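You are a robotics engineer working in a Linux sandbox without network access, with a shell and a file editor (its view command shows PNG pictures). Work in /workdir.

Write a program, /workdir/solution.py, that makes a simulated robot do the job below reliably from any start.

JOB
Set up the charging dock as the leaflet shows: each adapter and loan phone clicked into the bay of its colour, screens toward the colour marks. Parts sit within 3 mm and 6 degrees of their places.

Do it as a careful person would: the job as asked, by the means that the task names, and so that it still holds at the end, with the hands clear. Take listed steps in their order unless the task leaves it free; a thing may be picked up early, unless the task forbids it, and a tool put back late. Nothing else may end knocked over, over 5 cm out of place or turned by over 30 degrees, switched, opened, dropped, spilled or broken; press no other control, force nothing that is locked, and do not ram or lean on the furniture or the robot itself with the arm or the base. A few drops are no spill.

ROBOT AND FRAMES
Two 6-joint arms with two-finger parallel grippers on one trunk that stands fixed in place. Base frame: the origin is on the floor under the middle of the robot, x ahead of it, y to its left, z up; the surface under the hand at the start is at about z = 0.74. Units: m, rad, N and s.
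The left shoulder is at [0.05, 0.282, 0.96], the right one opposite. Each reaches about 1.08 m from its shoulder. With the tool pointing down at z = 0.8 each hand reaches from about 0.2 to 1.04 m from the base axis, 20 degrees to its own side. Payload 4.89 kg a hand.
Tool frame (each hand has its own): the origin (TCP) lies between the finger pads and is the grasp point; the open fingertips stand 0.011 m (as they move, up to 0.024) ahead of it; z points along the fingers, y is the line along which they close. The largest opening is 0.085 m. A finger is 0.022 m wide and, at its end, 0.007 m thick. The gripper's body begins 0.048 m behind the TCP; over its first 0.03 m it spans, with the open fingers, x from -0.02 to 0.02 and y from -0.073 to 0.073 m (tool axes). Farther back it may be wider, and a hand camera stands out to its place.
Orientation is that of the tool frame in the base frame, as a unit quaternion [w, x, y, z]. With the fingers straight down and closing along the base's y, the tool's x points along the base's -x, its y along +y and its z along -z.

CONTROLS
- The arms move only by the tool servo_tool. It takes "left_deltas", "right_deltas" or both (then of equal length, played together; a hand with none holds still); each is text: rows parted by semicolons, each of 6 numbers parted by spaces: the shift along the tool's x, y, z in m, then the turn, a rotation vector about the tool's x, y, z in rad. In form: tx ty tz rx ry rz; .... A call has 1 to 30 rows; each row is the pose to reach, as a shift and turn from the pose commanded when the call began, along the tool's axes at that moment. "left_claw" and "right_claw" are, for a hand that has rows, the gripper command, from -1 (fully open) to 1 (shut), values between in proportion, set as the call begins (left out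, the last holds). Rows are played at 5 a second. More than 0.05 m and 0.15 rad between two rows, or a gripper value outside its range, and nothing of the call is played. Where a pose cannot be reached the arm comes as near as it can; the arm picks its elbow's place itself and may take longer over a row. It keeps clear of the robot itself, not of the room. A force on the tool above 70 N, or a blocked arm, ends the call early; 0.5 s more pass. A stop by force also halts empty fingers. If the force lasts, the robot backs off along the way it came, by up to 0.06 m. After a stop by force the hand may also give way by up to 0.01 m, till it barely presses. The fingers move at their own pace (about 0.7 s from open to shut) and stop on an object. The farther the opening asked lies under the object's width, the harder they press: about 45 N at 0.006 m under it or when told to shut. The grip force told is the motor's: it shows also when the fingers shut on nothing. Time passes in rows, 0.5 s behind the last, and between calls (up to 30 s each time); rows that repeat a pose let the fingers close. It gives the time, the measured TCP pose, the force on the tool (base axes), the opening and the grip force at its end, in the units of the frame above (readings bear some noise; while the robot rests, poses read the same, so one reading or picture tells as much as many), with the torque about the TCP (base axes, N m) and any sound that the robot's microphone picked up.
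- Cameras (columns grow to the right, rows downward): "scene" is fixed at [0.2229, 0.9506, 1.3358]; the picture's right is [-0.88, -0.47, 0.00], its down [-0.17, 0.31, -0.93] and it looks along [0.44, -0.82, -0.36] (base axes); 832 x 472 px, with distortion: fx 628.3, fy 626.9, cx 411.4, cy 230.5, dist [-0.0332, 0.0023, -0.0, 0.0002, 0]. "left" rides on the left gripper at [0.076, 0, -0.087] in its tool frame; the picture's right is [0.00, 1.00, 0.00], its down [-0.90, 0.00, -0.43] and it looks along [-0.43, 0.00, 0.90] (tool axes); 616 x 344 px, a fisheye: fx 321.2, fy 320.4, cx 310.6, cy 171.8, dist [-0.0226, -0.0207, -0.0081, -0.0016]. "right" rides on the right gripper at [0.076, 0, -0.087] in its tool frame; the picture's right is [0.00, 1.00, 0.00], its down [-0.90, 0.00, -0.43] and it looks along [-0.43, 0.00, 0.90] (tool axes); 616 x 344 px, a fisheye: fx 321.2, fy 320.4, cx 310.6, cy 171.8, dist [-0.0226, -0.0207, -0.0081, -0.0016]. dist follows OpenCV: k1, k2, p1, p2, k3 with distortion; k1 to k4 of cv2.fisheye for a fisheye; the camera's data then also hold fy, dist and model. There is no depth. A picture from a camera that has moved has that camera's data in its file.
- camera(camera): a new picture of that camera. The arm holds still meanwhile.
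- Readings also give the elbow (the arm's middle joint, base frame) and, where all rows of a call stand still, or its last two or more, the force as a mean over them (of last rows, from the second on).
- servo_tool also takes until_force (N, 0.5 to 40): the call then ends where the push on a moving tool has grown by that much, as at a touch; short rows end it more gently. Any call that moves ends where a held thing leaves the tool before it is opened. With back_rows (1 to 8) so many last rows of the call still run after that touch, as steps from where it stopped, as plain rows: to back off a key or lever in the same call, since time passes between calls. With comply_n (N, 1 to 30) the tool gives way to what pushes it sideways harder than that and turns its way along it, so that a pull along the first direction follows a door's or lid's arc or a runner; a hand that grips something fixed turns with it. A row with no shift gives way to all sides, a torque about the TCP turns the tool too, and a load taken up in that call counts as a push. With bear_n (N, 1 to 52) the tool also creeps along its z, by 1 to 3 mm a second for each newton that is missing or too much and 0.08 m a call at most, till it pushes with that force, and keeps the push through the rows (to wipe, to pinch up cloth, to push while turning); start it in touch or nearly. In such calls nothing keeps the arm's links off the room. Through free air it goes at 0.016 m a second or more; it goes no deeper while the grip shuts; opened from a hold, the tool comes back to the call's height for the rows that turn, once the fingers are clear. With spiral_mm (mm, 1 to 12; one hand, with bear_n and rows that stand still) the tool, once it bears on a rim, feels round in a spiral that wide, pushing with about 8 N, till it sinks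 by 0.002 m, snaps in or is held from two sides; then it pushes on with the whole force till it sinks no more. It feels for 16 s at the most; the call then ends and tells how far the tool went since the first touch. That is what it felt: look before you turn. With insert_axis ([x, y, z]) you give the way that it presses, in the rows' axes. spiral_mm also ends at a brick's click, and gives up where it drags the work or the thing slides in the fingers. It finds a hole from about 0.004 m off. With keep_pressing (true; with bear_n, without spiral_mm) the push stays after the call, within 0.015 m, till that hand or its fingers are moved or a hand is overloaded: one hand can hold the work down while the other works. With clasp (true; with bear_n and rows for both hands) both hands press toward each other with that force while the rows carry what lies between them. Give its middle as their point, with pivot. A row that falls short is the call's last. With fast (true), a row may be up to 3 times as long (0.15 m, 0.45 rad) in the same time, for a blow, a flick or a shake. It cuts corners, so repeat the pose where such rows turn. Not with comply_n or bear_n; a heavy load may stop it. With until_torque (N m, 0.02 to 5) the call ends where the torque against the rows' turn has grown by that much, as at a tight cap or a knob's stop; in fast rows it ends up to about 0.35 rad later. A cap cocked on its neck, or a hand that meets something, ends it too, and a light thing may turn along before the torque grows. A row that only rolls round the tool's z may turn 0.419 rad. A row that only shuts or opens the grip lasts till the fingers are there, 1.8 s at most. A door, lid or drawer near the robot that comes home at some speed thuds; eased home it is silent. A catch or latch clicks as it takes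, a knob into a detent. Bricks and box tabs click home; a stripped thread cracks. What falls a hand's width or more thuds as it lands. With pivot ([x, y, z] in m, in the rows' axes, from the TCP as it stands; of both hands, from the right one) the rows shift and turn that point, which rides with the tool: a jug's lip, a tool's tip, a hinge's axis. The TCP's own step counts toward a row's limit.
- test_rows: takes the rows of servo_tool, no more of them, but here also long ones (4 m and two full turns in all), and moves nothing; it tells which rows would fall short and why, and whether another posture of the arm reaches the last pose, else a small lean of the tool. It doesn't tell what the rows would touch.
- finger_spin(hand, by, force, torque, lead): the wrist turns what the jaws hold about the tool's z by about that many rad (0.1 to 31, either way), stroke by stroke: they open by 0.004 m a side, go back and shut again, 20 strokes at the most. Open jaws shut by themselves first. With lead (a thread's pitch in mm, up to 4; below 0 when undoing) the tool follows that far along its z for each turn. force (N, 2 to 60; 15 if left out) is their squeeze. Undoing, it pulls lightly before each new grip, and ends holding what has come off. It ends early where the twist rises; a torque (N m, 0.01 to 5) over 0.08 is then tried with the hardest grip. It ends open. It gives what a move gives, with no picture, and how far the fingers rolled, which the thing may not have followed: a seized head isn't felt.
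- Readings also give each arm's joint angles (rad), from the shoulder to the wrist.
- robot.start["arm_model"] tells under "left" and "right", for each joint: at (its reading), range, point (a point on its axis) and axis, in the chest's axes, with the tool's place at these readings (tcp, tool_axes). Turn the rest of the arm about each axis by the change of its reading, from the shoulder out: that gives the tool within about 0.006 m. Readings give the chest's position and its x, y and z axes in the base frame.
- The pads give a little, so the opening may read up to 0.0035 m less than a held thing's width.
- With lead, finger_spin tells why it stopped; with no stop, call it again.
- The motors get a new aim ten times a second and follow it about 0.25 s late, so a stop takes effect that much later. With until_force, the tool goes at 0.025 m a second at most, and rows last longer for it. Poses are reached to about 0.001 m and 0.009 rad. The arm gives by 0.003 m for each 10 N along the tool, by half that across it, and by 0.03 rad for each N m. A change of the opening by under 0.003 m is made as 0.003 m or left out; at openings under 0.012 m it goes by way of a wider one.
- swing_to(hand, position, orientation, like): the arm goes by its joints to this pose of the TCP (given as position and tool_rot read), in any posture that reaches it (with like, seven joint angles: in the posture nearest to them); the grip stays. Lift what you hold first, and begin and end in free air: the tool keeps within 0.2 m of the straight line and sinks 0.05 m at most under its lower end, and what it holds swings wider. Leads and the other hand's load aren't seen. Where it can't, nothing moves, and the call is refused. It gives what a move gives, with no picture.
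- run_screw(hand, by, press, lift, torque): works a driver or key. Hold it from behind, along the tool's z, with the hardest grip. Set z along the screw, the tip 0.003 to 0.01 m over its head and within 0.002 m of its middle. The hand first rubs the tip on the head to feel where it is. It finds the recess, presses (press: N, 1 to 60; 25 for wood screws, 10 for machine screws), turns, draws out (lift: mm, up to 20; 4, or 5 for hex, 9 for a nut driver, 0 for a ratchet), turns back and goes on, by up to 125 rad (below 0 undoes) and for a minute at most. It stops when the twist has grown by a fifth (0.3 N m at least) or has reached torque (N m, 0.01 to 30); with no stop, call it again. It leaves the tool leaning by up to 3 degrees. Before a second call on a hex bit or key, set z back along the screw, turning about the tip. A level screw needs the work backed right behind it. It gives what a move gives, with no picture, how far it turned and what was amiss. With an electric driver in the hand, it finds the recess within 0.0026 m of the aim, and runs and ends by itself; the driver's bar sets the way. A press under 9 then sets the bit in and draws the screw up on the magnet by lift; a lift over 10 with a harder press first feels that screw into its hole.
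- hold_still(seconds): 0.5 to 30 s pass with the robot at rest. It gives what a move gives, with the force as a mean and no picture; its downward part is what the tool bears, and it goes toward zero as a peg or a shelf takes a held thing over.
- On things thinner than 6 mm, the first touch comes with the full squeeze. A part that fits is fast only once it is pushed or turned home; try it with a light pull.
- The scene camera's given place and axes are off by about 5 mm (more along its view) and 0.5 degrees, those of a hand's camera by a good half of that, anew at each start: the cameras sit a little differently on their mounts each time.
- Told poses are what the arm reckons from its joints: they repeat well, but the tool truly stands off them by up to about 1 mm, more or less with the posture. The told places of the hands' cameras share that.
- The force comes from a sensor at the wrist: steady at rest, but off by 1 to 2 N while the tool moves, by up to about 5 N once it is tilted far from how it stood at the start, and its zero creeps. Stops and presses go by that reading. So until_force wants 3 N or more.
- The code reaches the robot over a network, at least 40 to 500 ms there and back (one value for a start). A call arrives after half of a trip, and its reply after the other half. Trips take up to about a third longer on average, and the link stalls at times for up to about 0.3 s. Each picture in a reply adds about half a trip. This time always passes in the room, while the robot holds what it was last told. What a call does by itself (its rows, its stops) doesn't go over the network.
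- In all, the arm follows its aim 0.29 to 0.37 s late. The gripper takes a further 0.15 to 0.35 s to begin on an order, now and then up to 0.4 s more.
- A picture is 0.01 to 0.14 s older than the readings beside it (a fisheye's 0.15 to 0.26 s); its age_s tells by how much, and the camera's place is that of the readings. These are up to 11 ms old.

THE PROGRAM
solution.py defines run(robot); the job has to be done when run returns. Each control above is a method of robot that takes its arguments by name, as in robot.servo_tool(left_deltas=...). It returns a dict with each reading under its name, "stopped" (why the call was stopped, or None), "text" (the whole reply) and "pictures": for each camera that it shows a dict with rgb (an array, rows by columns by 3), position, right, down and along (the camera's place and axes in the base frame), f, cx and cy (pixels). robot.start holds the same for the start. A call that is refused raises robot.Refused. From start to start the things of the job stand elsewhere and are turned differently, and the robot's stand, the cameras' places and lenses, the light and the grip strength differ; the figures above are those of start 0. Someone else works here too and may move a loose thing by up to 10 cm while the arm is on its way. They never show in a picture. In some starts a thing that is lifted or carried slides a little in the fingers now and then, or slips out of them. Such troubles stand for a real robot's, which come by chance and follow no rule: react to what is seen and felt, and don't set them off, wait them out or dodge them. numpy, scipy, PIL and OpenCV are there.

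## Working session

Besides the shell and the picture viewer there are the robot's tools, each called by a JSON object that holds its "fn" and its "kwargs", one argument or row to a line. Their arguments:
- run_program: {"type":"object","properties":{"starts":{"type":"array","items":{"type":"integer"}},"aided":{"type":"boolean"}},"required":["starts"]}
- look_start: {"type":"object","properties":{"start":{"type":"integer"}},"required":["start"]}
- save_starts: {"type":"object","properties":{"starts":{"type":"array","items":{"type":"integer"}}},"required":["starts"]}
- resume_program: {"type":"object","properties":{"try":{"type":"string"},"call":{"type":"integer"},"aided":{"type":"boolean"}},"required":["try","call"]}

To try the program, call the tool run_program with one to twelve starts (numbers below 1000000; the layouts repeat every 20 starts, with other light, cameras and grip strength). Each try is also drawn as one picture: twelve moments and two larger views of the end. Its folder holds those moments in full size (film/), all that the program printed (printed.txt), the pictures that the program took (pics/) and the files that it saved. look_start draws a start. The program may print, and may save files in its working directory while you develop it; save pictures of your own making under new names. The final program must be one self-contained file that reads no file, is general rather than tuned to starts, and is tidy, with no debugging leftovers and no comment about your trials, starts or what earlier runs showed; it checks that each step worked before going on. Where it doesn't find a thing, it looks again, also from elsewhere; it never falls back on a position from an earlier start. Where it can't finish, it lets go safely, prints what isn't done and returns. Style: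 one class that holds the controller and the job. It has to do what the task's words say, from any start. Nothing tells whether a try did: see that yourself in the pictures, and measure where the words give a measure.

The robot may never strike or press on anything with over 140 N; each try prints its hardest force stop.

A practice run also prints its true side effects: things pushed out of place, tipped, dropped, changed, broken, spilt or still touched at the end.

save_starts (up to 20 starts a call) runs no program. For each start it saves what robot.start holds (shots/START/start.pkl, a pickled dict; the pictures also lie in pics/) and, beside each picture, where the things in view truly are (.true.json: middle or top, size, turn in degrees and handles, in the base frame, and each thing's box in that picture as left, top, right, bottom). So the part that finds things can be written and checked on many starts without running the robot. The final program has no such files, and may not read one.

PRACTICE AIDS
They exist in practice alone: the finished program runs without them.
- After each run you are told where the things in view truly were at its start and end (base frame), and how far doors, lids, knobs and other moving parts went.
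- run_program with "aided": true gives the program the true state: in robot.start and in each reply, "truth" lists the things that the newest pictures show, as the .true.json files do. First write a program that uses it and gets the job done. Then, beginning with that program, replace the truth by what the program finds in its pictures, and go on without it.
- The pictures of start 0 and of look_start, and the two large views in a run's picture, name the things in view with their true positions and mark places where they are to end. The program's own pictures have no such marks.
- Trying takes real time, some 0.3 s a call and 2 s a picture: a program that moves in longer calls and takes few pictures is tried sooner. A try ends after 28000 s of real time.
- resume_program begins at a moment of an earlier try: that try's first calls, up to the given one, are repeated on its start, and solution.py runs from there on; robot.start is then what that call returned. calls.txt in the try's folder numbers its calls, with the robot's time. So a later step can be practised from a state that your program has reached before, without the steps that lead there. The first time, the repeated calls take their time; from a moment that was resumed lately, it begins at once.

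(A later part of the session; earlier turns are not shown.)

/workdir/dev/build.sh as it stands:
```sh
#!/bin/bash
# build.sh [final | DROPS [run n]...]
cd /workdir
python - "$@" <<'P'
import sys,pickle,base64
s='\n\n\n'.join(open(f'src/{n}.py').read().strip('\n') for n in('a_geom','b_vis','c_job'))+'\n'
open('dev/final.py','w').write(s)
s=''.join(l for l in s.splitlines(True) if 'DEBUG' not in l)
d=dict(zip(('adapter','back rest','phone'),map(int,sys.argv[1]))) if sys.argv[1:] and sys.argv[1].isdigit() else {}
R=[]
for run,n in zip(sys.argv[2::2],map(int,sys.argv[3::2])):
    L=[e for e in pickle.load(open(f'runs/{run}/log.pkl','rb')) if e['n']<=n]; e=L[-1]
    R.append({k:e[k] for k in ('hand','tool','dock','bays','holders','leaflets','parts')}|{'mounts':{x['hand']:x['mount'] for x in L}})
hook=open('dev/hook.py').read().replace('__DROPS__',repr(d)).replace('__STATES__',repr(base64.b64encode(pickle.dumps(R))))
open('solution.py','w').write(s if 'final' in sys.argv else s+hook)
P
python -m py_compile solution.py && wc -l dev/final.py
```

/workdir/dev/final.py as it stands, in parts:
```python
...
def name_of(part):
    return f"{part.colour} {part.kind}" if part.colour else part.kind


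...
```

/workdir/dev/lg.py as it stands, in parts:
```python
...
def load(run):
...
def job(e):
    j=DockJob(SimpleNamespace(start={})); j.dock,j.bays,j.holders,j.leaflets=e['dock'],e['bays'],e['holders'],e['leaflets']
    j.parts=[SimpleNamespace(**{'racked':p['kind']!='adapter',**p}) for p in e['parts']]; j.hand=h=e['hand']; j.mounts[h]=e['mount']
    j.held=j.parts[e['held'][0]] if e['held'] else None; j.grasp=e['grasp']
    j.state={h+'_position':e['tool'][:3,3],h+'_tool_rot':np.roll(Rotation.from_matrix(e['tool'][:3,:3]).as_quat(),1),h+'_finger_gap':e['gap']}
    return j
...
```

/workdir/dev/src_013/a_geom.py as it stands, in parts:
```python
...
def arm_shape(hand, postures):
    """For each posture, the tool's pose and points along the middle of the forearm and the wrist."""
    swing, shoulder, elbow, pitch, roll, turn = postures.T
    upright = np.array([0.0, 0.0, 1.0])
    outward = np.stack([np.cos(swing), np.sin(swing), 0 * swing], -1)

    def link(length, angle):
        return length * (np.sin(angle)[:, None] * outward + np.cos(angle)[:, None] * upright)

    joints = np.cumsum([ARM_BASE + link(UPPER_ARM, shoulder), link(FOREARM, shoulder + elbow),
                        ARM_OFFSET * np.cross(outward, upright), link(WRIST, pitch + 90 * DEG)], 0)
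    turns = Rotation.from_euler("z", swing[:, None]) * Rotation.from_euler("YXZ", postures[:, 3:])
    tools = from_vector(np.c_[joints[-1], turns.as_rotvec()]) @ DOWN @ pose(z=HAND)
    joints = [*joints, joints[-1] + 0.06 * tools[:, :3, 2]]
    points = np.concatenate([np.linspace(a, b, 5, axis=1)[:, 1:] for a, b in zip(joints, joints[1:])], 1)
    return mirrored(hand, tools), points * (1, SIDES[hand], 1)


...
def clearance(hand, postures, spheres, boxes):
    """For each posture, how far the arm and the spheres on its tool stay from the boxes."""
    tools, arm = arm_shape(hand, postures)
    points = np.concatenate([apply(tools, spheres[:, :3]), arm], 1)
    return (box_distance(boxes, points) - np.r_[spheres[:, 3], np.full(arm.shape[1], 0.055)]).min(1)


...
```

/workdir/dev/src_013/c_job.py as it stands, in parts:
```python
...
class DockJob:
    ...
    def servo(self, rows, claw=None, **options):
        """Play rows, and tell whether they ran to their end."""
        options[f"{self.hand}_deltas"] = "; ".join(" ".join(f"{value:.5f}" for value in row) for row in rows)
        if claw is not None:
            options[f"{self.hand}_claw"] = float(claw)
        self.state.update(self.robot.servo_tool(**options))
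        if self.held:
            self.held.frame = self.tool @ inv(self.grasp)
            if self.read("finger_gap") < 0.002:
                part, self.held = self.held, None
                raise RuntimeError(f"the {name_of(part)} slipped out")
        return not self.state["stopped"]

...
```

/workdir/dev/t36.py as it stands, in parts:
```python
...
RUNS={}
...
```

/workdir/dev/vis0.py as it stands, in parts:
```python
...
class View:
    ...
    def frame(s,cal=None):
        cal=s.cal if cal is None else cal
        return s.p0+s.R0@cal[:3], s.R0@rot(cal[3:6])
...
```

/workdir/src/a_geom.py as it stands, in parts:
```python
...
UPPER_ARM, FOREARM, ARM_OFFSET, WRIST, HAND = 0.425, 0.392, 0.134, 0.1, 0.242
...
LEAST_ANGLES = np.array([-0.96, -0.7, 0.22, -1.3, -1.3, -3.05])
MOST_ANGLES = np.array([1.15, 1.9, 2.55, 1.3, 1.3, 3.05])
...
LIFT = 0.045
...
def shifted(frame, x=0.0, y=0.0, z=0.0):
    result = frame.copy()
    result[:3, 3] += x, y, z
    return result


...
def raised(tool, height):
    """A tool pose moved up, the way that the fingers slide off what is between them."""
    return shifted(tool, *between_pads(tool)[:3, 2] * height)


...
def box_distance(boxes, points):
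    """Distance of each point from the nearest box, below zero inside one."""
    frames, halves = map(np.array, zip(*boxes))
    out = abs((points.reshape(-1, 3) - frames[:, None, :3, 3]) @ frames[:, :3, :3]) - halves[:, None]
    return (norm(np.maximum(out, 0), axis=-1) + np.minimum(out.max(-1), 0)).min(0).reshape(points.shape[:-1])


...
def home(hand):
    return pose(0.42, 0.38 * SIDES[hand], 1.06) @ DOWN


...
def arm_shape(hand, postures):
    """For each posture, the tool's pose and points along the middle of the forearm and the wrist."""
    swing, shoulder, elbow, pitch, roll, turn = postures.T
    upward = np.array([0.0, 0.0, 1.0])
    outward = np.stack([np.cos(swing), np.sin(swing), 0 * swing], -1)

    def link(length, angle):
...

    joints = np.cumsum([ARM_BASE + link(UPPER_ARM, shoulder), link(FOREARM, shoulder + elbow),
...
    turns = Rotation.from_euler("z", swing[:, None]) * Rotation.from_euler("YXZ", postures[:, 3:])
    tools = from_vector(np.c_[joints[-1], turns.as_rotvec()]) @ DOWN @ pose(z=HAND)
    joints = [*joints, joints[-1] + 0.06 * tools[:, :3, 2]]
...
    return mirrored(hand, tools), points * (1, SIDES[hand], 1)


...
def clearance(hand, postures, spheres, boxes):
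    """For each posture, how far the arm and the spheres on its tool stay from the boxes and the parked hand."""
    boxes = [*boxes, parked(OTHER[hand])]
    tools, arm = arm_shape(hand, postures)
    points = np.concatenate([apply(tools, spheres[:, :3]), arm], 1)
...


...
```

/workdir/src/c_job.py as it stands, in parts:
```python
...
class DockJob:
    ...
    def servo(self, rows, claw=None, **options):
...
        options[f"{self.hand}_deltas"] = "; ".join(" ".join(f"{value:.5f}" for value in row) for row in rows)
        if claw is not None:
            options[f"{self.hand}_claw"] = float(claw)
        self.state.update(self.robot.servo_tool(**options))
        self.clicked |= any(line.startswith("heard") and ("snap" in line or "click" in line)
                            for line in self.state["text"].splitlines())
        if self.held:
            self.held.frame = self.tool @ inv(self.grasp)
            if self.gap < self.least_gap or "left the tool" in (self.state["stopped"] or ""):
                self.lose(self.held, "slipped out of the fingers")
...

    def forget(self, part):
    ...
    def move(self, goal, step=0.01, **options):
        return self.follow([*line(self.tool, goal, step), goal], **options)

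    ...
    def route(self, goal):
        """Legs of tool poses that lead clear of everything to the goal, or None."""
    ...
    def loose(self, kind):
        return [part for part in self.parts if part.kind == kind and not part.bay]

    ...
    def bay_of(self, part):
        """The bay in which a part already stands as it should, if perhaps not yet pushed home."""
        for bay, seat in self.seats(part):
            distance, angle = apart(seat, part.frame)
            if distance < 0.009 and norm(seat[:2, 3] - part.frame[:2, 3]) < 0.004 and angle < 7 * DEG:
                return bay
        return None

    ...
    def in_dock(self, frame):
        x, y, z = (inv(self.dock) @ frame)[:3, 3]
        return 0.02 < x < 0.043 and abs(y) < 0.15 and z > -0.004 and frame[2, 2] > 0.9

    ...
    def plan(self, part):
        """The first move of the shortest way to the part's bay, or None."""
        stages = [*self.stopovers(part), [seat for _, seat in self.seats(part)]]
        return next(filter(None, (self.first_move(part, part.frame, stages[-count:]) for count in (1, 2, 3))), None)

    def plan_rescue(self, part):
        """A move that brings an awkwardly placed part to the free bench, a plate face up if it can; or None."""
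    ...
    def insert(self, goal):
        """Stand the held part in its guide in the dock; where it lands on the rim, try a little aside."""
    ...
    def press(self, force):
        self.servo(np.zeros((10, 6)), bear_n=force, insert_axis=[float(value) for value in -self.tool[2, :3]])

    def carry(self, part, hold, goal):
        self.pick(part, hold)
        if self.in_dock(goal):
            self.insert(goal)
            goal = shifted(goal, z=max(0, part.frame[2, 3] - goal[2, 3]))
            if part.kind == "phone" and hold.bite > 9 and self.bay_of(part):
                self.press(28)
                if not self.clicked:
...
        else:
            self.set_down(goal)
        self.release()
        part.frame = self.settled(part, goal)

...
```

```bash
cd /workdir && export OMP_NUM_THREADS=1; grep -n "0.055" src/*.py | cut -c1-140; python3 - <<'E'
import sys; sys.path.insert(0,'dev'); from rep import rep
rep('a','''np.linspace(a, b, 5, axis=1)[:, 1:]''','''np.linspace(a, b, 8, axis=1)[:, 1:]''',
'''    return (box_distance(boxes, points) - np.r_[spheres[:, 3], np.full(arm.shape[1], 0.055)]).min(1)
''','''    radii = np.r_[spheres[:, 3], np.repeat(LINK_RADII, arm.shape[1] // len(LINK_RADII))]
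    return (box_distance(boxes, points) - radii).min(1)
''','''LEAST_ANGLES =''','''LINK_RADII = (0.073, 0.06, 0.057, 0.055)
LEAST_ANGLES =''')
rep('c','''        """Play rows, and tell whether they ran to their end."""''','''        """Play rows, and tell whether they ran to their end with the arm touching nothing."""''',
'''        return not self.state["stopped"]
''','''        return not self.state["stopped"] and "leant on" not in self.state["text"]
''',
'''                self.press(28)
        else:''','''                self.press(28)
                if not self.clicked:
                    raise RuntimeError(f"the {name_of(part)} missed its plug")
        else:''')
E
dev/build.sh; sed -i 's/list(product(sorted(RUNS),(0,1)))/list(product(sorted(RUNS),(0,)))/' dev/t36.py; timeout 550 python3 dev/t36.py
```

```text
src/a_geom.py:263:    return (box_distance(boxes, points) - np.r_[spheres[:, 3], np.full(arm.shape[1], 0.055)]).min(1)
1563 dev/final.py
 0 0 [ 0.84 -0.05] l10R r10Y r0G r0W | l20G l0R l40W l10Y |
 1 0 [0.79 0.1 ] l0R l10Y r10G r20W | l0G l0R l0W l0Y |
 2 0 [0.74 0.05] l0R r0Y r0G r0W | l0G l0R l0W l0Y |
 3 0 [ 0.69 -0.05] r0R r0Y r10G r20W | l0G l0R l10W l0Y |
 4 0 [ 0.74 -0.05] r0R r0Y r0G r0W | r0G l0R r10W l0Y |
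 5 0 [0.69 0.1 ] l0R r0Y r10G l20W | l0G l0R l0W l0Y |
 6 0 [0.84 0.1 ] l20R r30Y r20G r20W | l0G l0R l10W l0Y |
 7 0 [0.64 0.05] r0R r0Y r10G r20W | l0G l0R l0W l0Y |
 8 0 [ 0.79 -0.05] r10R r0Y r10G r20W | r10G l0R l30W l0Y |
 9 0 [0.69 0.  ] r0R r0Y r10G r20W | l0G l0R l0W l0Y |
10 0 [ 0.79 -0.1 ] r0R r0Y r0G r0W | r10G l0R r30W l10Y |
11 0 [ 0.84 -0.1 ] r10R r0Y r0G r0W | r0G l10R r20W l20Y |
12 0 [ 0.79 -0.  ] l10R r0Y r0G r0W | l10G l0R l20W l0Y |
13 0 [0.74 0.05] l0R l0Y r0G r10W | l0G l0R l0W l0Y |
14 0 [0.69 0.  ] r0R r0Y r0G r10W | l0G l0R l0W l0Y |
15 0 [0.84 0.05] l0R l10Y r10G r0W | l10G l0R l20W l0Y |
16 0 [ 0.79 -0.  ] l10R r0Y r0G r0W | l10G l0R l20W l0Y |
17 0 [ 0.79 -0.05] r10R r0Y r0G r0W | l10G l0R l30W l0Y |
18 0 [0.79 0.05] l10R r10Y r0G r0W | l0G l0R l10W l0Y |
19 0 [ 0.64 -0.  ] r0R r0Y r0G r10W | l0G l0R l0W l0Y |
```

```bash
cd /workdir && export OMP_NUM_THREADS=1; python3 - <<'E'
import sys; sys.path.insert(0,'dev'); from rep import rep
rep('c','''                if not self.clicked:
                    raise RuntimeError(f"the {name_of(part)} missed its plug")
''','''                if not self.clicked:
                    self.move(shifted(self.tool, z=0.02), 0.004)
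                    raise RuntimeError(f"the {name_of(part)} missed its plug")
''')
E
dev/build.sh; cat > dev/t43.py <<'E'
from t36 import *
def one(n):
    L=pickle.load(open(RUNS[n]+'/log.pkl','rb')); j=job([e for e in L if 'pick' in e['tag']][0]); out=[]
    for _ in range(14):
        for p in sorted(j.loose('adapter'),key=lambda p:p.frame[0,3]):
            r=j.plan(p); tag=''
            if not r: r=j.plan_rescue(p); tag='!'
            if not r: out.append(p.colour[0]+':NONE'); continue
            h,g=r; j.hand=h.hand; T=home(h.hand); ok=True
            for goal,held in ((raised(p.frame@h.grasp,LIFT),None),(raised(g@h.grasp,.034 if j.in_dock(g) else LIFT),p)):
                j.state={h.hand+'_position':T[:3,3],h.hand+'_tool_rot':np.roll(Rotation.from_matrix(T[:3,:3]).as_quat(),1),h.hand+'_finger_gap':h.width if held else h.gap}
                j.held,j.grasp=held,h.grasp; ok&=bool(j.route(goal)); T=goal
            j.held=None; p.frame=g; p.bay=j.bay_of(p)
            out.append(f"{p.colour[0].upper() if p.bay else p.colour[0]}{tag}{h.hand[0]}{h.bite:.0f}"+('' if ok else 'NOROUTE')); break
    return f"{n:2} "+' '.join(out)
if __name__=='__main__':
    for l in mp.Pool(2).map(one,sorted(RUNS),1): print(l)
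E
timeout 550 python3 dev/t43.py
```

```text
1564 dev/final.py
 0 Gr10 Rl10 Yl10 wr6 Wr10
 1 Gl10 Yr9 Rl10 wl11 Wl10
 2 Rl10 Wl10 Gl10 Yl10
 3 Yr10 Rr10 Wl10 Gr10
 4 Yr10 Gl10 wr8 Wr10 Rr10
 5 Rl10 Wl10 Gl10 Yl10
 6 Yl10 rl11 Rl10 gl5 Gl10 wr11 Wr10
 7 Gr10 Wl9 Rl10 yl8 Yl10
 8 Rr10 Yr10 Gr10 Wr10
 9 Yr10 Gr10 Rr10 Wl10
10 Yr10 Wr10 gr11 Gr10 Rr10
11 Rr9 wl10 Wr10 Gr10 Yl9
12 Yl10 Gl10 Rl10 wr11 Wr10
13 Yl10 Rl10 Gl10 Wl10
14 Wr10 Rl10 Gr10 yl11 Yl10
15 Gl10 Rl10 Wl9 yl9 Yl10
16 Wr10 gl11 Gr10 rl7 Rl10 yl11 Yl10
17 Wr10 Rr9 y!r5 Yr10 gr8 Gr10
18 Rl10 Wl10 Yl10 Gr10
19 Rl10 Yl10 Wr9 gr11 Gr10
```

```bash
cd /workdir && cat dev/build.sh && dev/build.sh final && wc -l solution.py && awk 'length>120' solution.py | head && grep -n -i "debug\|hook\|truth\|print(" solution.py | head -20
```

```text
#!/bin/bash
# build.sh [final | DROPS [run n]...]
cd /workdir
python - "$@" <<'P'
import sys,pickle,base64
s='\n\n\n'.join(open(f'src/{n}.py').read().strip('\n') for n in('a_geom','b_vis','c_job'))+'\n'
open('dev/final.py','w').write(s)
s=''.join(l for l in s.splitlines(True) if 'DEBUG' not in l)
d=dict(zip(('adapter','back rest','phone'),map(int,sys.argv[1]))) if sys.argv[1:] and sys.argv[1].isdigit() else {}
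R=[]
for run,n in zip(sys.argv[2::2],map(int,sys.argv[3::2])):
    L=[e for e in pickle.load(open(f'runs/{run}/log.pkl','rb')) if e['n']<=n]; e=L[-1]
    R.append({k:e[k] for k in ('hand','tool','dock','bays','holders','leaflets','parts')}|{'mounts':{x['hand']:x['mount'] for x in L}})
hook=open('dev/hook.py').read().replace('__DROPS__',repr(d)).replace('__STATES__',repr(base64.b64encode(pickle.dumps(R))))
open('solution.py','w').write(s if 'final' in sys.argv else s+hook)
P
python -m py_compile solution.py && wc -l dev/final.py
1564 dev/final.py
1559 solution.py
1543:                    print(f"Setback: {trouble}.")
1553:            print(f"Stopped: {trouble}.")
1555:        print("Not done: " + ", ".join(left) + "." if left else "The dock is set up.")
```

```bash
cd /workdir && dev/build.sh final && wc -l solution.py && sed -n 1,520p solution.py
```

```text
1564 dev/final.py
1559 solution.py
"""Set up the charging dock in the leaflet's order: adapters, back rests, loan phones.

Poses are 4x4 matrices in the base frame. A part's frame lies in the middle of its
foot, with x toward its back, y along its width and z up. The dock's frame lies on
its top, in the middle of the row of colour marks, with the same axes.
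"""
from collections import Counter
from contextlib import suppress
from functools import cache
from itertools import product
from types import SimpleNamespace

import cv2
import numpy as np
from numpy.linalg import inv, norm
from scipy.optimize import least_squares
from scipy.spatial.transform import Rotation

MM = 0.001
DEG = np.pi / 180
SIDES = {"left": 1, "right": -1}
OTHER = {"left": "right", "right": "left"}
DOWN = np.diag([-1.0, 1.0, -1.0, 1.0])

ARM_BASE = np.array([0.06, 0.42, 0.96])
UPPER_ARM, FOREARM, ARM_OFFSET, WRIST, HAND = 0.425, 0.392, 0.134, 0.1, 0.242
LINK_RADII = (0.073, 0.06, 0.057, 0.055)
LEAST_ANGLES = np.array([-0.96, -0.7, 0.22, -1.3, -1.3, -3.05])
MOST_ANGLES = np.array([1.15, 1.9, 2.55, 1.3, 1.3, 3.05])
WIDEST = 0.085
LIFT = 0.045
SQUEEZE, RELEASE = 0.012, 0.008
LEAST_BITE = 1.4
NUDGES = ((0, 0), (0.9, 0), (-0.9, 0), (1.7, 0), (0.4, 0), (-1.7, 0), (2.5, 0),
          (1.2, 0.8), (0, -0.8), (-2.5, 0), (3.4, 0), (0.6, 1.8), (0.6, -1.8))
MOST_MOVES, MOST_SETBACKS = 30, 5

BENCH_Z = 0.74
BENCH_HALF = 0.43
DOCK_HEIGHT = 0.014
BAY_PITCH = 0.088
HOLDER_FLOOR = 0.012
HOLDER_SLOTS = (-0.072, -0.024, 0.024, 0.072)
REST_LEAN = -0.9 * DEG
LEAFLET_LEAN = 30 * DEG
GOOD_FIT, FAIR_FIT = 0.5, 0.33

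# How far a fit may shift a part (x, y, z in mm) and turn it (about x, y, z in degrees).
ANYHOW = (4, 4, 4, 8, 8, 8)
STANDING = (3, 3, 0.1, 0.05, 0.05, 6)
NEARBY = (2, 2, 0.5, 0.05, 0.05, 2)
FIXED = (2, 2, 0.5, 0.1, 0.1, 0.3)
GRIPPED = (0.3, 0.3, 0.05, 0.15, 0.05, 0.3)
SUNK = (0.4, 0.5, 2, 0.2, 0.4, 0.4)
SWUNG = (0.7, 0.5, 0.5, 0.2, 3, 0.4)
LOOSE = (1.2, 1, 3, 0.3, 5, 0.5)
GUIDED = (0.5, 0.5, 2, 0.1, 0.3, 1)

# The mix of red, green and blue in which each colour stands out against black.
COLOURS = {"red": (1.2, 0.0, -0.2), "yellow": (0.8, 0.6, -0.2),
           "green": (0.0, 1.6, -0.5), "white": (1.0, 0.4, 0.0)}

# seat: the foot's place in its bay; entry: how far over the seat the guide begins;
# hover: where, ahead of the seat and over it, the part is clear of all that stands in the bay;
# push: the force that sets it into the guide, short of the click.
KINDS = {
    "adapter": SimpleNamespace(size=np.array([10, 26, 17.3]) * MM, seat=(0.0255, 0.0),
                               entry=0.0093, hover=(0, 0.034), push=12, clicks=True),
    "back rest": SimpleNamespace(size=np.array([4, 48, 76]) * MM, seat=(0.038, 0.0),
                                 entry=0.0133, hover=(0, 0.040), push=8, clicks=False),
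    "phone": SimpleNamespace(size=np.array([9, 58, 124]) * MM, seat=(0.0255, 0.0175),
                             entry=0.0065, hover=(-0.02, 0.025), push=7, clicks=True),
}


# ---------------------------------------------------------------- geometry

def pose(x=0.0, y=0.0, z=0.0, yaw=0.0, pitch=0.0, roll=0.0):
    result = np.eye(4)
    result[:3, :3] = Rotation.from_euler("ZYX", [yaw, pitch, roll]).as_matrix()
    result[:3, 3] = x, y, z
    return result


def from_vector(vector):
    """Poses from rows of shift and rotation vector."""
    rows = np.reshape(vector, (-1, 6))
    result = np.tile(np.eye(4), (len(rows), 1, 1))
    result[:, :3, :3] = Rotation.from_rotvec(rows[:, 3:]).as_matrix()
    result[:, :3, 3] = rows[:, :3]
    return result.reshape(*np.shape(vector)[:-1], 4, 4)


def to_vector(frame):
    return np.r_[frame[:3, 3], Rotation.from_matrix(frame[:3, :3]).as_rotvec()]


def shifted(frame, x=0.0, y=0.0, z=0.0):
    result = frame.copy()
    result[:3, 3] += x, y, z
    return result


def upright(y, point):
    """A frame at a point, with this y and with its z as steep as that allows."""
    result, x = pose(*point), np.array([y[1], -y[0], 0]) / np.hypot(y[0], y[1])
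    result[:3, :3] = np.c_[x, y, np.cross(x, y)]
    return result


def between_pads(tool):
    return upright(tool[:3, 1], (tool @ pose(z=0.012))[:3, 3])


def raised(tool, height):
    """A tool pose moved up, the way that the fingers slide off what is between them."""
    return shifted(tool, *between_pads(tool)[:3, 2] * height)


def tilt_of(tool):
    return np.arccos(np.clip(-tool[2, 2], -1, 1))


def apply(frame, points):
    return np.asarray(points) @ np.swapaxes(frame[..., :3, :3], -1, -2) + frame[..., None, :3, 3]


def apart(first, second):
    """Distance and angle between two poses."""
    vector = to_vector(inv(first) @ second)
    return norm(vector[:3]), norm(vector[3:])


def span(reach, step):
    return np.arange(-round(reach / step), round(reach / step) + 1) * step


def offsets(x=(0,), y=(0,), z=(0,), roll=(0,), pitch=(0,), yaw=(0,)):
    return from_vector(list(product(x, y, z, roll, pitch, yaw)))


def box(frame, xs, ys, zs):
    """A box from its limits in mm, as the pose of its middle and its half sizes."""
    limits = np.array([xs, ys, zs], float) * MM
    middle = shifted(np.eye(4), *limits.mean(1))
    return frame @ middle, np.abs(limits[:, 1] - limits[:, 0]) / 2


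def box_distance(boxes, points):
    """Distance of each point from the nearest box, below zero inside one."""
    frames, halves = map(np.array, zip(*boxes))
    out = abs((points.reshape(-1, 3) - frames[:, None, :3, 3]) @ frames[:, :3, :3]) - halves[:, None]
    return (norm(np.maximum(out, 0), axis=-1) + np.minimum(out.max(-1), 0)).min(0).reshape(points.shape[:-1])


def boxes_near(boxes, points, reach):
    """The boxes within a reach of the points, or else the nearest one."""
    distances = [box_distance([piece], points).min() for piece in boxes]
    return [piece for piece, distance in zip(boxes, distances) if distance <= max(reach, min(distances))]


def box_points(frame, half, counts):
    return apply(frame, np.stack(np.meshgrid(*map(np.linspace, -half, half, counts)), -1).reshape(-1, 3))


def first_hit(boxes, eye, ways, grow):
    """How many times its length each way from the eye goes before it meets a box."""
    result = np.full(len(ways), np.inf)
    for frame, half in boxes:
        start = (eye - frame[:3, 3]) @ frame[:3, :3]
        way = frame[:3, :3].T @ ways.T + 1e-12
        low, high = (-half - grow - start)[:, None] / way, (half + grow - start)[:, None] / way
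        enter, leave = np.minimum(low, high).max(0), np.maximum(low, high).min(0)
        result = np.where((enter < leave) & (leave > 0), np.minimum(result, enter), result)
    return result


# ---------------------------------------------------------------- arms

def mirrored(hand, frames):
    """The right arm is the mirror image of the left one."""
    flip = np.diag([1.0, SIDES[hand], 1.0, 1.0])
    return flip @ frames @ flip


def posture(hand, tool):
    """Swing, shoulder, elbow and the wrist's pitch, roll and turn for a tool pose."""
    tool = mirrored(hand, tool)
    x, y, z = tool[:3, 3] - HAND * tool[:3, 2] - ARM_BASE
    out = np.sqrt(max(x * x + y * y - ARM_OFFSET ** 2, 0))
    swing = np.arctan2(y, x) + np.arctan2(ARM_OFFSET, out)
    pitch, roll, turn = Rotation.from_matrix((pose(yaw=-swing) @ tool @ DOWN)[:3, :3]).as_euler("YXZ")
    out, z = out - WRIST * np.cos(pitch), z + WRIST * np.sin(pitch)
    elbow = np.arccos(np.clip((out * out + z * z - UPPER_ARM ** 2 - FOREARM ** 2) / (2 * UPPER_ARM * FOREARM), -1, 1))
    shoulder = np.arctan2(out, z) - np.arctan2(FOREARM * np.sin(elbow), UPPER_ARM + FOREARM * np.cos(elbow))
    return np.array([swing, shoulder, elbow, pitch, roll, turn])


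def in_reach(angles, margin=0.0):
    """Whether a posture keeps off the joints' ends, the trunk and the places where the arm may flip over."""
    margins = margin * np.array([1, 1, 3, 1, 1, 0.5])
    return (angles > LEAST_ANGLES + margins).all() and (angles < MOST_ANGLES - margins).all()


def home(hand):
    return pose(0.42, 0.38 * SIDES[hand], 1.06) @ DOWN


@cache
def parked(hand):
    return box(home(hand), (-55, 160), (-80, 80), (-320, 25))


def arm_shape(hand, postures):
    """For each posture, the tool's pose and points along the middle of the forearm and the wrist."""
    swing, shoulder, elbow, pitch, roll, turn = postures.T
    upward = np.array([0.0, 0.0, 1.0])
    outward = np.stack([np.cos(swing), np.sin(swing), 0 * swing], -1)

    def link(length, angle):
        return length * (np.sin(angle)[:, None] * outward + np.cos(angle)[:, None] * upward)

    joints = np.cumsum([ARM_BASE + link(UPPER_ARM, shoulder), link(FOREARM, shoulder + elbow),
                        ARM_OFFSET * np.cross(outward, upward), link(WRIST, pitch + 90 * DEG)], 0)
    turns = Rotation.from_euler("z", swing[:, None]) * Rotation.from_euler("YXZ", postures[:, 3:])
    tools = from_vector(np.c_[joints[-1], turns.as_rotvec()]) @ DOWN @ pose(z=HAND)
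    joints = [*joints, joints[-1] + 0.06 * tools[:, :3, 2]]
    points = np.concatenate([np.linspace(a, b, 8, axis=1)[:, 1:] for a, b in zip(joints, joints[1:])], 1)
    return mirrored(hand, tools), points * (1, SIDES[hand], 1)


def stride(first, second):
    """About how far the hand's parts move between two poses."""
    distance, angle = apart(first, second)
    return max(distance, 0.3 * angle)


def sweep(hand, first, last, step):
    """Evenly spaced postures from one to another, the tool moving by a step at the most."""
    tools = arm_shape(hand, np.linspace(first, last, 6))[0]
    count = int(5 * max(map(stride, tools, tools[1:])) / step) + 1
    return np.linspace(first, last, count + 1)[1:]


def ways_out(hand, tool, target, brink):
    """Lists of postures that lead away from a tool pose. Going up or back costs; going back past the brink, much."""
    start, shoulder = posture(hand, tool), np.eye(6)[1]
    aside = tool[:2, 1] * np.sign(tool[:3, 1] @ (target - tool)[:3, 3])
    steps = [(0, 0, 0.08), (0, 0, 0.04), (0, 0, 0.115), (-0.035, 0, 0.01),
             (*(0.11 * aside), 0.01), (*((0.04, 0.09) * aside), 0.005)]
    ways = [[start, posture(hand, shifted(tool, *step))] for step in steps]
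    ways = [stops for stops in [*ways, [*ways[0], ways[0][1] - 0.2 * shoulder]] if in_reach(stops[1])]
    for stops in [[start], *ways, *[[start, start - rise * shoulder] for rise in (0.06, 0.12, 0.2, 0.32, 0.5)]]:
        if stops[-1][1] >= min(LEAST_ANGLES[1], start[1]):
            x, _, z = (arm_shape(hand, stops[-1][None])[0][0] - tool)[:3, 3]
            yield stops, 0.03 * len(stops) + z + max(0, -x) * (5 if tool[0, 3] + x < brink else 1)


def clearance(hand, postures, spheres, boxes):
    """For each posture, how far the arm and the spheres on its tool stay from the boxes and the parked hand."""
    boxes = [*boxes, parked(OTHER[hand])]
    tools, arm = arm_shape(hand, postures)
    points = np.concatenate([apply(tools, spheres[:, :3]), arm], 1)
    radii = np.r_[spheres[:, 3], np.repeat(LINK_RADII, arm.shape[1] // len(LINK_RADII))]
    return (box_distance(boxes, points) - radii).min(1)


def access(hand, tool, gap, boxes):
    """The cost of coming down to a tool pose; infinite where the hand can't."""
    if tilt_of(tool) > 62 * DEG or abs(tool[2, 1]) > 0.75 or tool[2, 0] < -0.75:
        return np.inf
    postures = np.array([posture(hand, tool), posture(hand, raised(tool, LIFT))])
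    if not all(in_reach(angles, 0.03) for angles in postures):
        return np.inf
    room = clearance(hand, np.linspace(*postures, 4), hand_spheres(gap), boxes)
    if room.min() < 0.001 or room[-1] < 0.007:
        return np.inf
    return (max(0, 0.004 - room.min()) / 0.002 + 3 * max(0, 0.6 - postures[:, 2].min())
            + 0.1 * abs(postures[0, 5]) + tilt_of(tool) / (30 * DEG) + 0.5 - SIDES[hand] * tool[1, 3])


def line(start, goal, step):
    count = max(1, int(np.ceil(stride(start, goal) / step)))
    return start @ from_vector(np.outer(np.arange(1, count + 1) / count, to_vector(inv(start) @ goal)))


def eye_pose(target, distance, yaw=0, pitch=25):
    """The tool's pose at which its camera looks at a point, so many degrees off the vertical."""
    sight = pose(*target, yaw * DEG, -pitch * DEG)
    return sight @ pose(z=distance, pitch=25.4 * DEG) @ DOWN @ pose(-0.076, 0, 0.087)


# ---------------------------------------------------------------- shapes

def part_boxes(kind, frame):
    depth, width, height = KINDS[kind].size / MM
    boxes = [box(frame, (-depth / 2, depth / 2), (-width / 2, width / 2), (0, height))]
    if kind == "adapter":
        boxes.append(box(frame, (-1.3, 1.3), (-4.2, 4.2), (height, 24)))
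    if kind == "back rest":
        boxes.append(box(frame, (-7, -2), (-18, 18), (34, 66)))
    return boxes


def part_points(kind, frame):
    counts = (2, 4, 7), (2, 2, 2)
    return np.vstack([box_points(*piece, count) for piece, count in zip(part_boxes(kind, frame), counts)])


def middle_of(kind, frame):
    return part_boxes(kind, frame)[0][0][:3, 3]


def misfit(kind, first, second):
    """How far a part's points lie apart between two poses."""
    return norm(part_points(kind, first) - part_points(kind, second), axis=1)


def set_on(kind, attitude, x, y, z):
    """The pose of a part in this attitude that rests on the level z with its middle over x, y."""
    middle = middle_of(kind, attitude)
    return shifted(attitude, x - middle[0], y - middle[1], z - part_points(kind, attitude)[:, 2].min())


def holder_boxes(frame):
    return [box(frame, (-95, 95), (-41, 41), (-12, 0))] + [
        box(frame @ pose(x), (-11, 11), (-34, 34), (0, 22)) for x in HOLDER_SLOTS]


def dock_boxes(dock):
    boxes = [box(dock, (-15, 69), (-186, 186), (-14, 0))]
    for y in (np.arange(4) - 1.5) * BAY_PITCH / MM:
        boxes += [box(dock, (18.2, 32.8), (y - 15.3, y + 15.3), (0, 9)),
                  box(dock, (33.4, 42.6), (y - 26.6, y + 26.6), (0, 13))]
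    return boxes


def leaflet_boxes(frame):
    return [box(frame @ pose(pitch=LEAFLET_LEAN), (-2, 20), (-214, 214), (0, 310)),
            box(frame, (0, 180), (-214, 214), (0, 6)), box(frame, (90, 180), (-214, 214), (0, 160))]


def room_boxes(dock):
    """The wall and the two neighbouring work places with their cards."""
    return [box(dock, (285, 400), (-1000, 1000), (-14, 1000)),
            box(dock, (-360, 400), (400, 1000), (-60, -17)),
            box(dock, (-360, 400), (-1000, -400), (-60, -17)),
            box(dock, (-360, 400), (470, 1000), (-14, 40)),
            box(dock, (-142, 20), (-1000, -440), (-14, 100)),
            box(dock, (10, 400), (-1000, -450), (-14, 400)),
            box(dock, (30, 400), (530, 1000), (-14, 300))]


def tip_length(gap):
    """How far the fingertips stand ahead of the TCP at this opening."""
    return 0.011 + 0.94 * (np.sqrt(0.05715 ** 2 - (gap / 2 - 0.0049) ** 2) - 0.043)


def finger_boxes(tool, gap):
    half, tip = gap / 2 / MM, tip_length(gap) / MM
    boxes = [box(tool, (-21, 21), (-80, 80), (-100, -46))]
    for side in (1, -1):
        boxes += [box(tool, (-12, 12), (side * (half + 0.8), side * (half + 15)), (tip - 40, tip + 1)),
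                  box(tool, (-21, 21), (side * (half - 2), side * (half + 38)), (-50, tip - 35))]
    return boxes


@cache
def hand_spheres(gap):
    """Rows of x, y, z and radius that cover the gripper and its camera, in the tool frame."""
    half, tip = gap / 2 / MM, tip_length(gap) / MM
    rows = [(0, 0, -105, 46), (0, 0, -135, 46), (0, 0, -170, 48), (82, 0, -100, 28), (55, 0, -112, 16)]
    for side in (1, -1):
        rows += [(x, side * (half + y), tip, 0) for x in (-11, -5.5, 0, 5.5, 11) for y in (0.5, 7)]
        rows += [(x, side * (half + 7), tip - z, 6.5) for x in (-5, 5) for z in (10, 18, 26, 34)]
        rows += [(x, side * (half + 9), tip - 46, 10) for x in (-11, 11)]
        rows += [(0, side * y, z, 13) for y, z in np.linspace((half + 23, tip - 48), (61, -80), 5)]
        rows.append((0, side * 28, -70, 24))
    return np.array(rows) * MM


def twins(kind, frame):
    """The poses in which a part looks the same: an adapter has no front."""
    return [frame, frame @ pose(yaw=np.pi)] if kind == "adapter" else [frame]


def end_over_end(kind):
    return pose(z=KINDS[kind].size[2], roll=np.pi)


def lookalikes(kind):
    """The turns of a part that hardly change its silhouette."""
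    middle = pose(z=KINDS[kind].size[2] / 2)
    turns = product((0,), range(0, 360, 90)) if kind == "adapter" else product((0, 180), (0, 180))
    return [middle @ pose(yaw=yaw * DEG, roll=roll * DEG) @ inv(middle) for yaw, roll in turns]


def squared(grasp, planned):
    """A grasp after the shutting fingers have centred and squared the part."""
    change = to_vector(planned @ inv(grasp))
    axis = planned[:3, 1]
    return inv(from_vector(np.r_[change[:3] - axis * (axis @ change[:3]), axis * (axis @ change[3:])])) @ planned


def bites(piece, axis, tips):
    """For poses of the fingertips, how many mm a box reaches in from the pads' rims; none if it meets the palm."""
    frame, half = piece
    counts = np.where(np.eye(3)[axis], 1, np.ceil(6 * np.sqrt(2 * half / MM))).astype(int)
    side = apply(inv(tips), box_points(frame, half, counts)) / MM
    across, along = abs(side[..., 0]), -side[..., 2]
    return np.minimum(11 - across, along).max(-1) * ~((across < 20) & (along > 38)).any(-1)


def grip(kind, yaw, tilt, x, z, cost):
    """A way to hold a part, with the middle of the fingertips at x, z (mm) in its frame turned by yaw."""
    axis = 0 if yaw % 180 else 1
    width, tips = KINDS[kind].size[axis], pose(yaw=yaw * DEG) @ pose(x * MM, 0, z * MM, pitch=-tilt * DEG) @ DOWN
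    return SimpleNamespace(grasp=tips @ pose(z=-tip_length(width)), width=width, cost=cost,
                           bite=bites(part_boxes(kind, pose())[0], axis, tips))


@cache
def firm_grips(kind):
    """Deep grips across the width of an upright part, with the camera before its front."""
    if kind == "adapter":
        rows = (0, -6.5, 5.5, 0), (15, -1, 8.5, 1), (30, 2, 11, 1)
        return [grip(kind, yaw, *row) for yaw in (0, 180) for row in rows]
    top = KINDS[kind].size[2] / MM
    return [grip(kind, 0, tilt, 11 * np.sin(tilt * DEG), top - 16 - 11 * np.cos(tilt * DEG), 0)
            for tilt in range(0, 61, 10)]


@cache
def other_grips(kind):
    """Grips from all sides, some with only a corner of the pads, so that the fingers stay off what the part lies on."""
    depth, width, height = KINDS[kind].size / MM
    grips = []
    for yaw, tilt in product(range(0, 360, 90), range(-165, 181, 15)):
        sin, cos = np.sin(tilt * DEG), np.cos(tilt * DEG)
        half = (width if yaw % 180 else depth) / 2
        deep = min(half, 18 - half) - 11 * abs(cos)
        xs = [np.sign(sin) * (deep + over) for over in (-1.2, 3.5, 9)] if tilt % 180 else (0, 8, -8)
        zs = ([z + 11 * abs(sin) for z in (1.3, 4, 10)] if kind == "adapter"
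              else [0.3 * height, 0.65 * height, height - 24])
        for x, z in product(xs, (height / 2, *zs)):
            way = grip(kind, yaw, tilt, x, z, 2 + abs(z - height / 2) / 30)
            if way.bite > LEAST_BITE:
                way.cost += 12 / way.bite
                grips.append(way)
    return grips


def tight_grips(kind, frame, boxes):
    """For each axis of a part and each lean of the hand, the fullest grips that the things round it allow."""
    pieces, grips = part_boxes(kind, frame), []
    near = boxes_near(boxes, part_points(kind, frame), 0.05)
    for piece, axis, sign, tilt in product(pieces[:1 + (kind == "adapter")], range(3), (1, -1), range(-60, 61, 15)):
        middle, half = piece
        width = 2 * half[axis]
        if abs(middle[2, axis]) > 0.75 or width > WIDEST - 0.006:
            continue
        level = upright(sign * middle[:3, axis], middle[:3, 3])
        x, _, z = abs(level[:3, :3].T @ middle[:3, :3]) @ half
        places = offsets(np.linspace(-x - 0.009, x + 0.009, 15), z=np.arange(max(-z, z - 0.03), z + 0.009, 0.0007))
        tips = level @ places @ pose(pitch=-tilt * DEG) @ DOWN
        tools, depths = tips @ pose(z=-tip_length(width)), bites(piece, axis, tips)
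        costs = abs(places[:, 0, 3]) / 0.03 + 12 / np.maximum(depths, LEAST_BITE) + (width < 0.004)
        spheres = np.vstack([hand_spheres(width), hand_spheres(width + 0.006)])
        spheres = spheres[spheres[:, 2] > -0.05]
        others = near + [other for other in pieces if other is not piece]
        free = np.flatnonzero(depths > LEAST_BITE)
        room = (box_distance(others, apply(tools[free], spheres[:, :3])) - spheres[:, 3]).min(1)
        costs[free] += np.maximum(0, 0.003 - room) / 0.002
        grips += [SimpleNamespace(grasp=inv(frame) @ tools[k], width=width, bite=depths[k], cost=costs[k])
                  for k in sorted(free[room > 0.0011], key=costs.item)[:3]]
    return grips


def touches(kind):
    """Ways to set the tips of the nearly shut fingers on a part's top."""
    return [SimpleNamespace(width=0.009, cost=0, grasp=pose(0, 0, KINDS[kind].size[2], yaw, -tilt * DEG) @ DOWN
                            @ pose(-0.011 * (tilt > 0), 0, -tip_length(0.015)))
            for tilt in (0, 15, 30) for yaw in (0, np.pi)]


@cache
def part_skin(kind):
    """Points strewn over a part's surface, and their outward normals."""
    faces = [(frame, half, sign * np.eye(3)[axis], half.prod() / half[axis])
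             for frame, half in part_boxes(kind, np.eye(4))[:2 if kind == "adapter" else 1]
             for axis, sign in product(range(3), (1, -1))]
    total, rows = sum(face[3] for face in faces), []
    for frame, half, normal, area in faces:
        spread = np.outer(np.arange(round(240 * area / total)) + len(rows), (0.8192, 0.671, 0.5497)) % 1 * 2 - 1
        rows += [np.r_[point, normal] for point in apply(frame, np.where(normal, normal, spread) * half)]
    return np.hsplit(np.array(rows), 2)


def edge(start, end, mix=(0, 0, 0), step=3.0):
    """Rows of point, direction and colour mix along an edge given in mm.

    With a mix, the picture must be brighter in it on the edge's left side.
    """
    start, end = np.array(start, float), np.array(end, float)
    length = norm(end - start)
    way = (end - start) / length
    along = np.linspace(1.8, length - 1.8, max(2, round(length / step)))
    return np.array([np.r_[(start + way * a) * MM, way, mix] for a in along])


def outline(corners, mix=(0, 0, 0), step=3.0):
    return np.vstack([edge(a, b, mix, step) for a, b in zip(corners, corners[1:] + corners[:1])])


def mark_edges(bays):
    return np.vstack([outline([(-8, y / MM - 27, 0), (8, y / MM - 27, 0), (8, y / MM + 27, 0),
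                               (-8, y / MM + 27, 0)], COLOURS[colour], 4) for colour, y in bays.items()])


@cache
```

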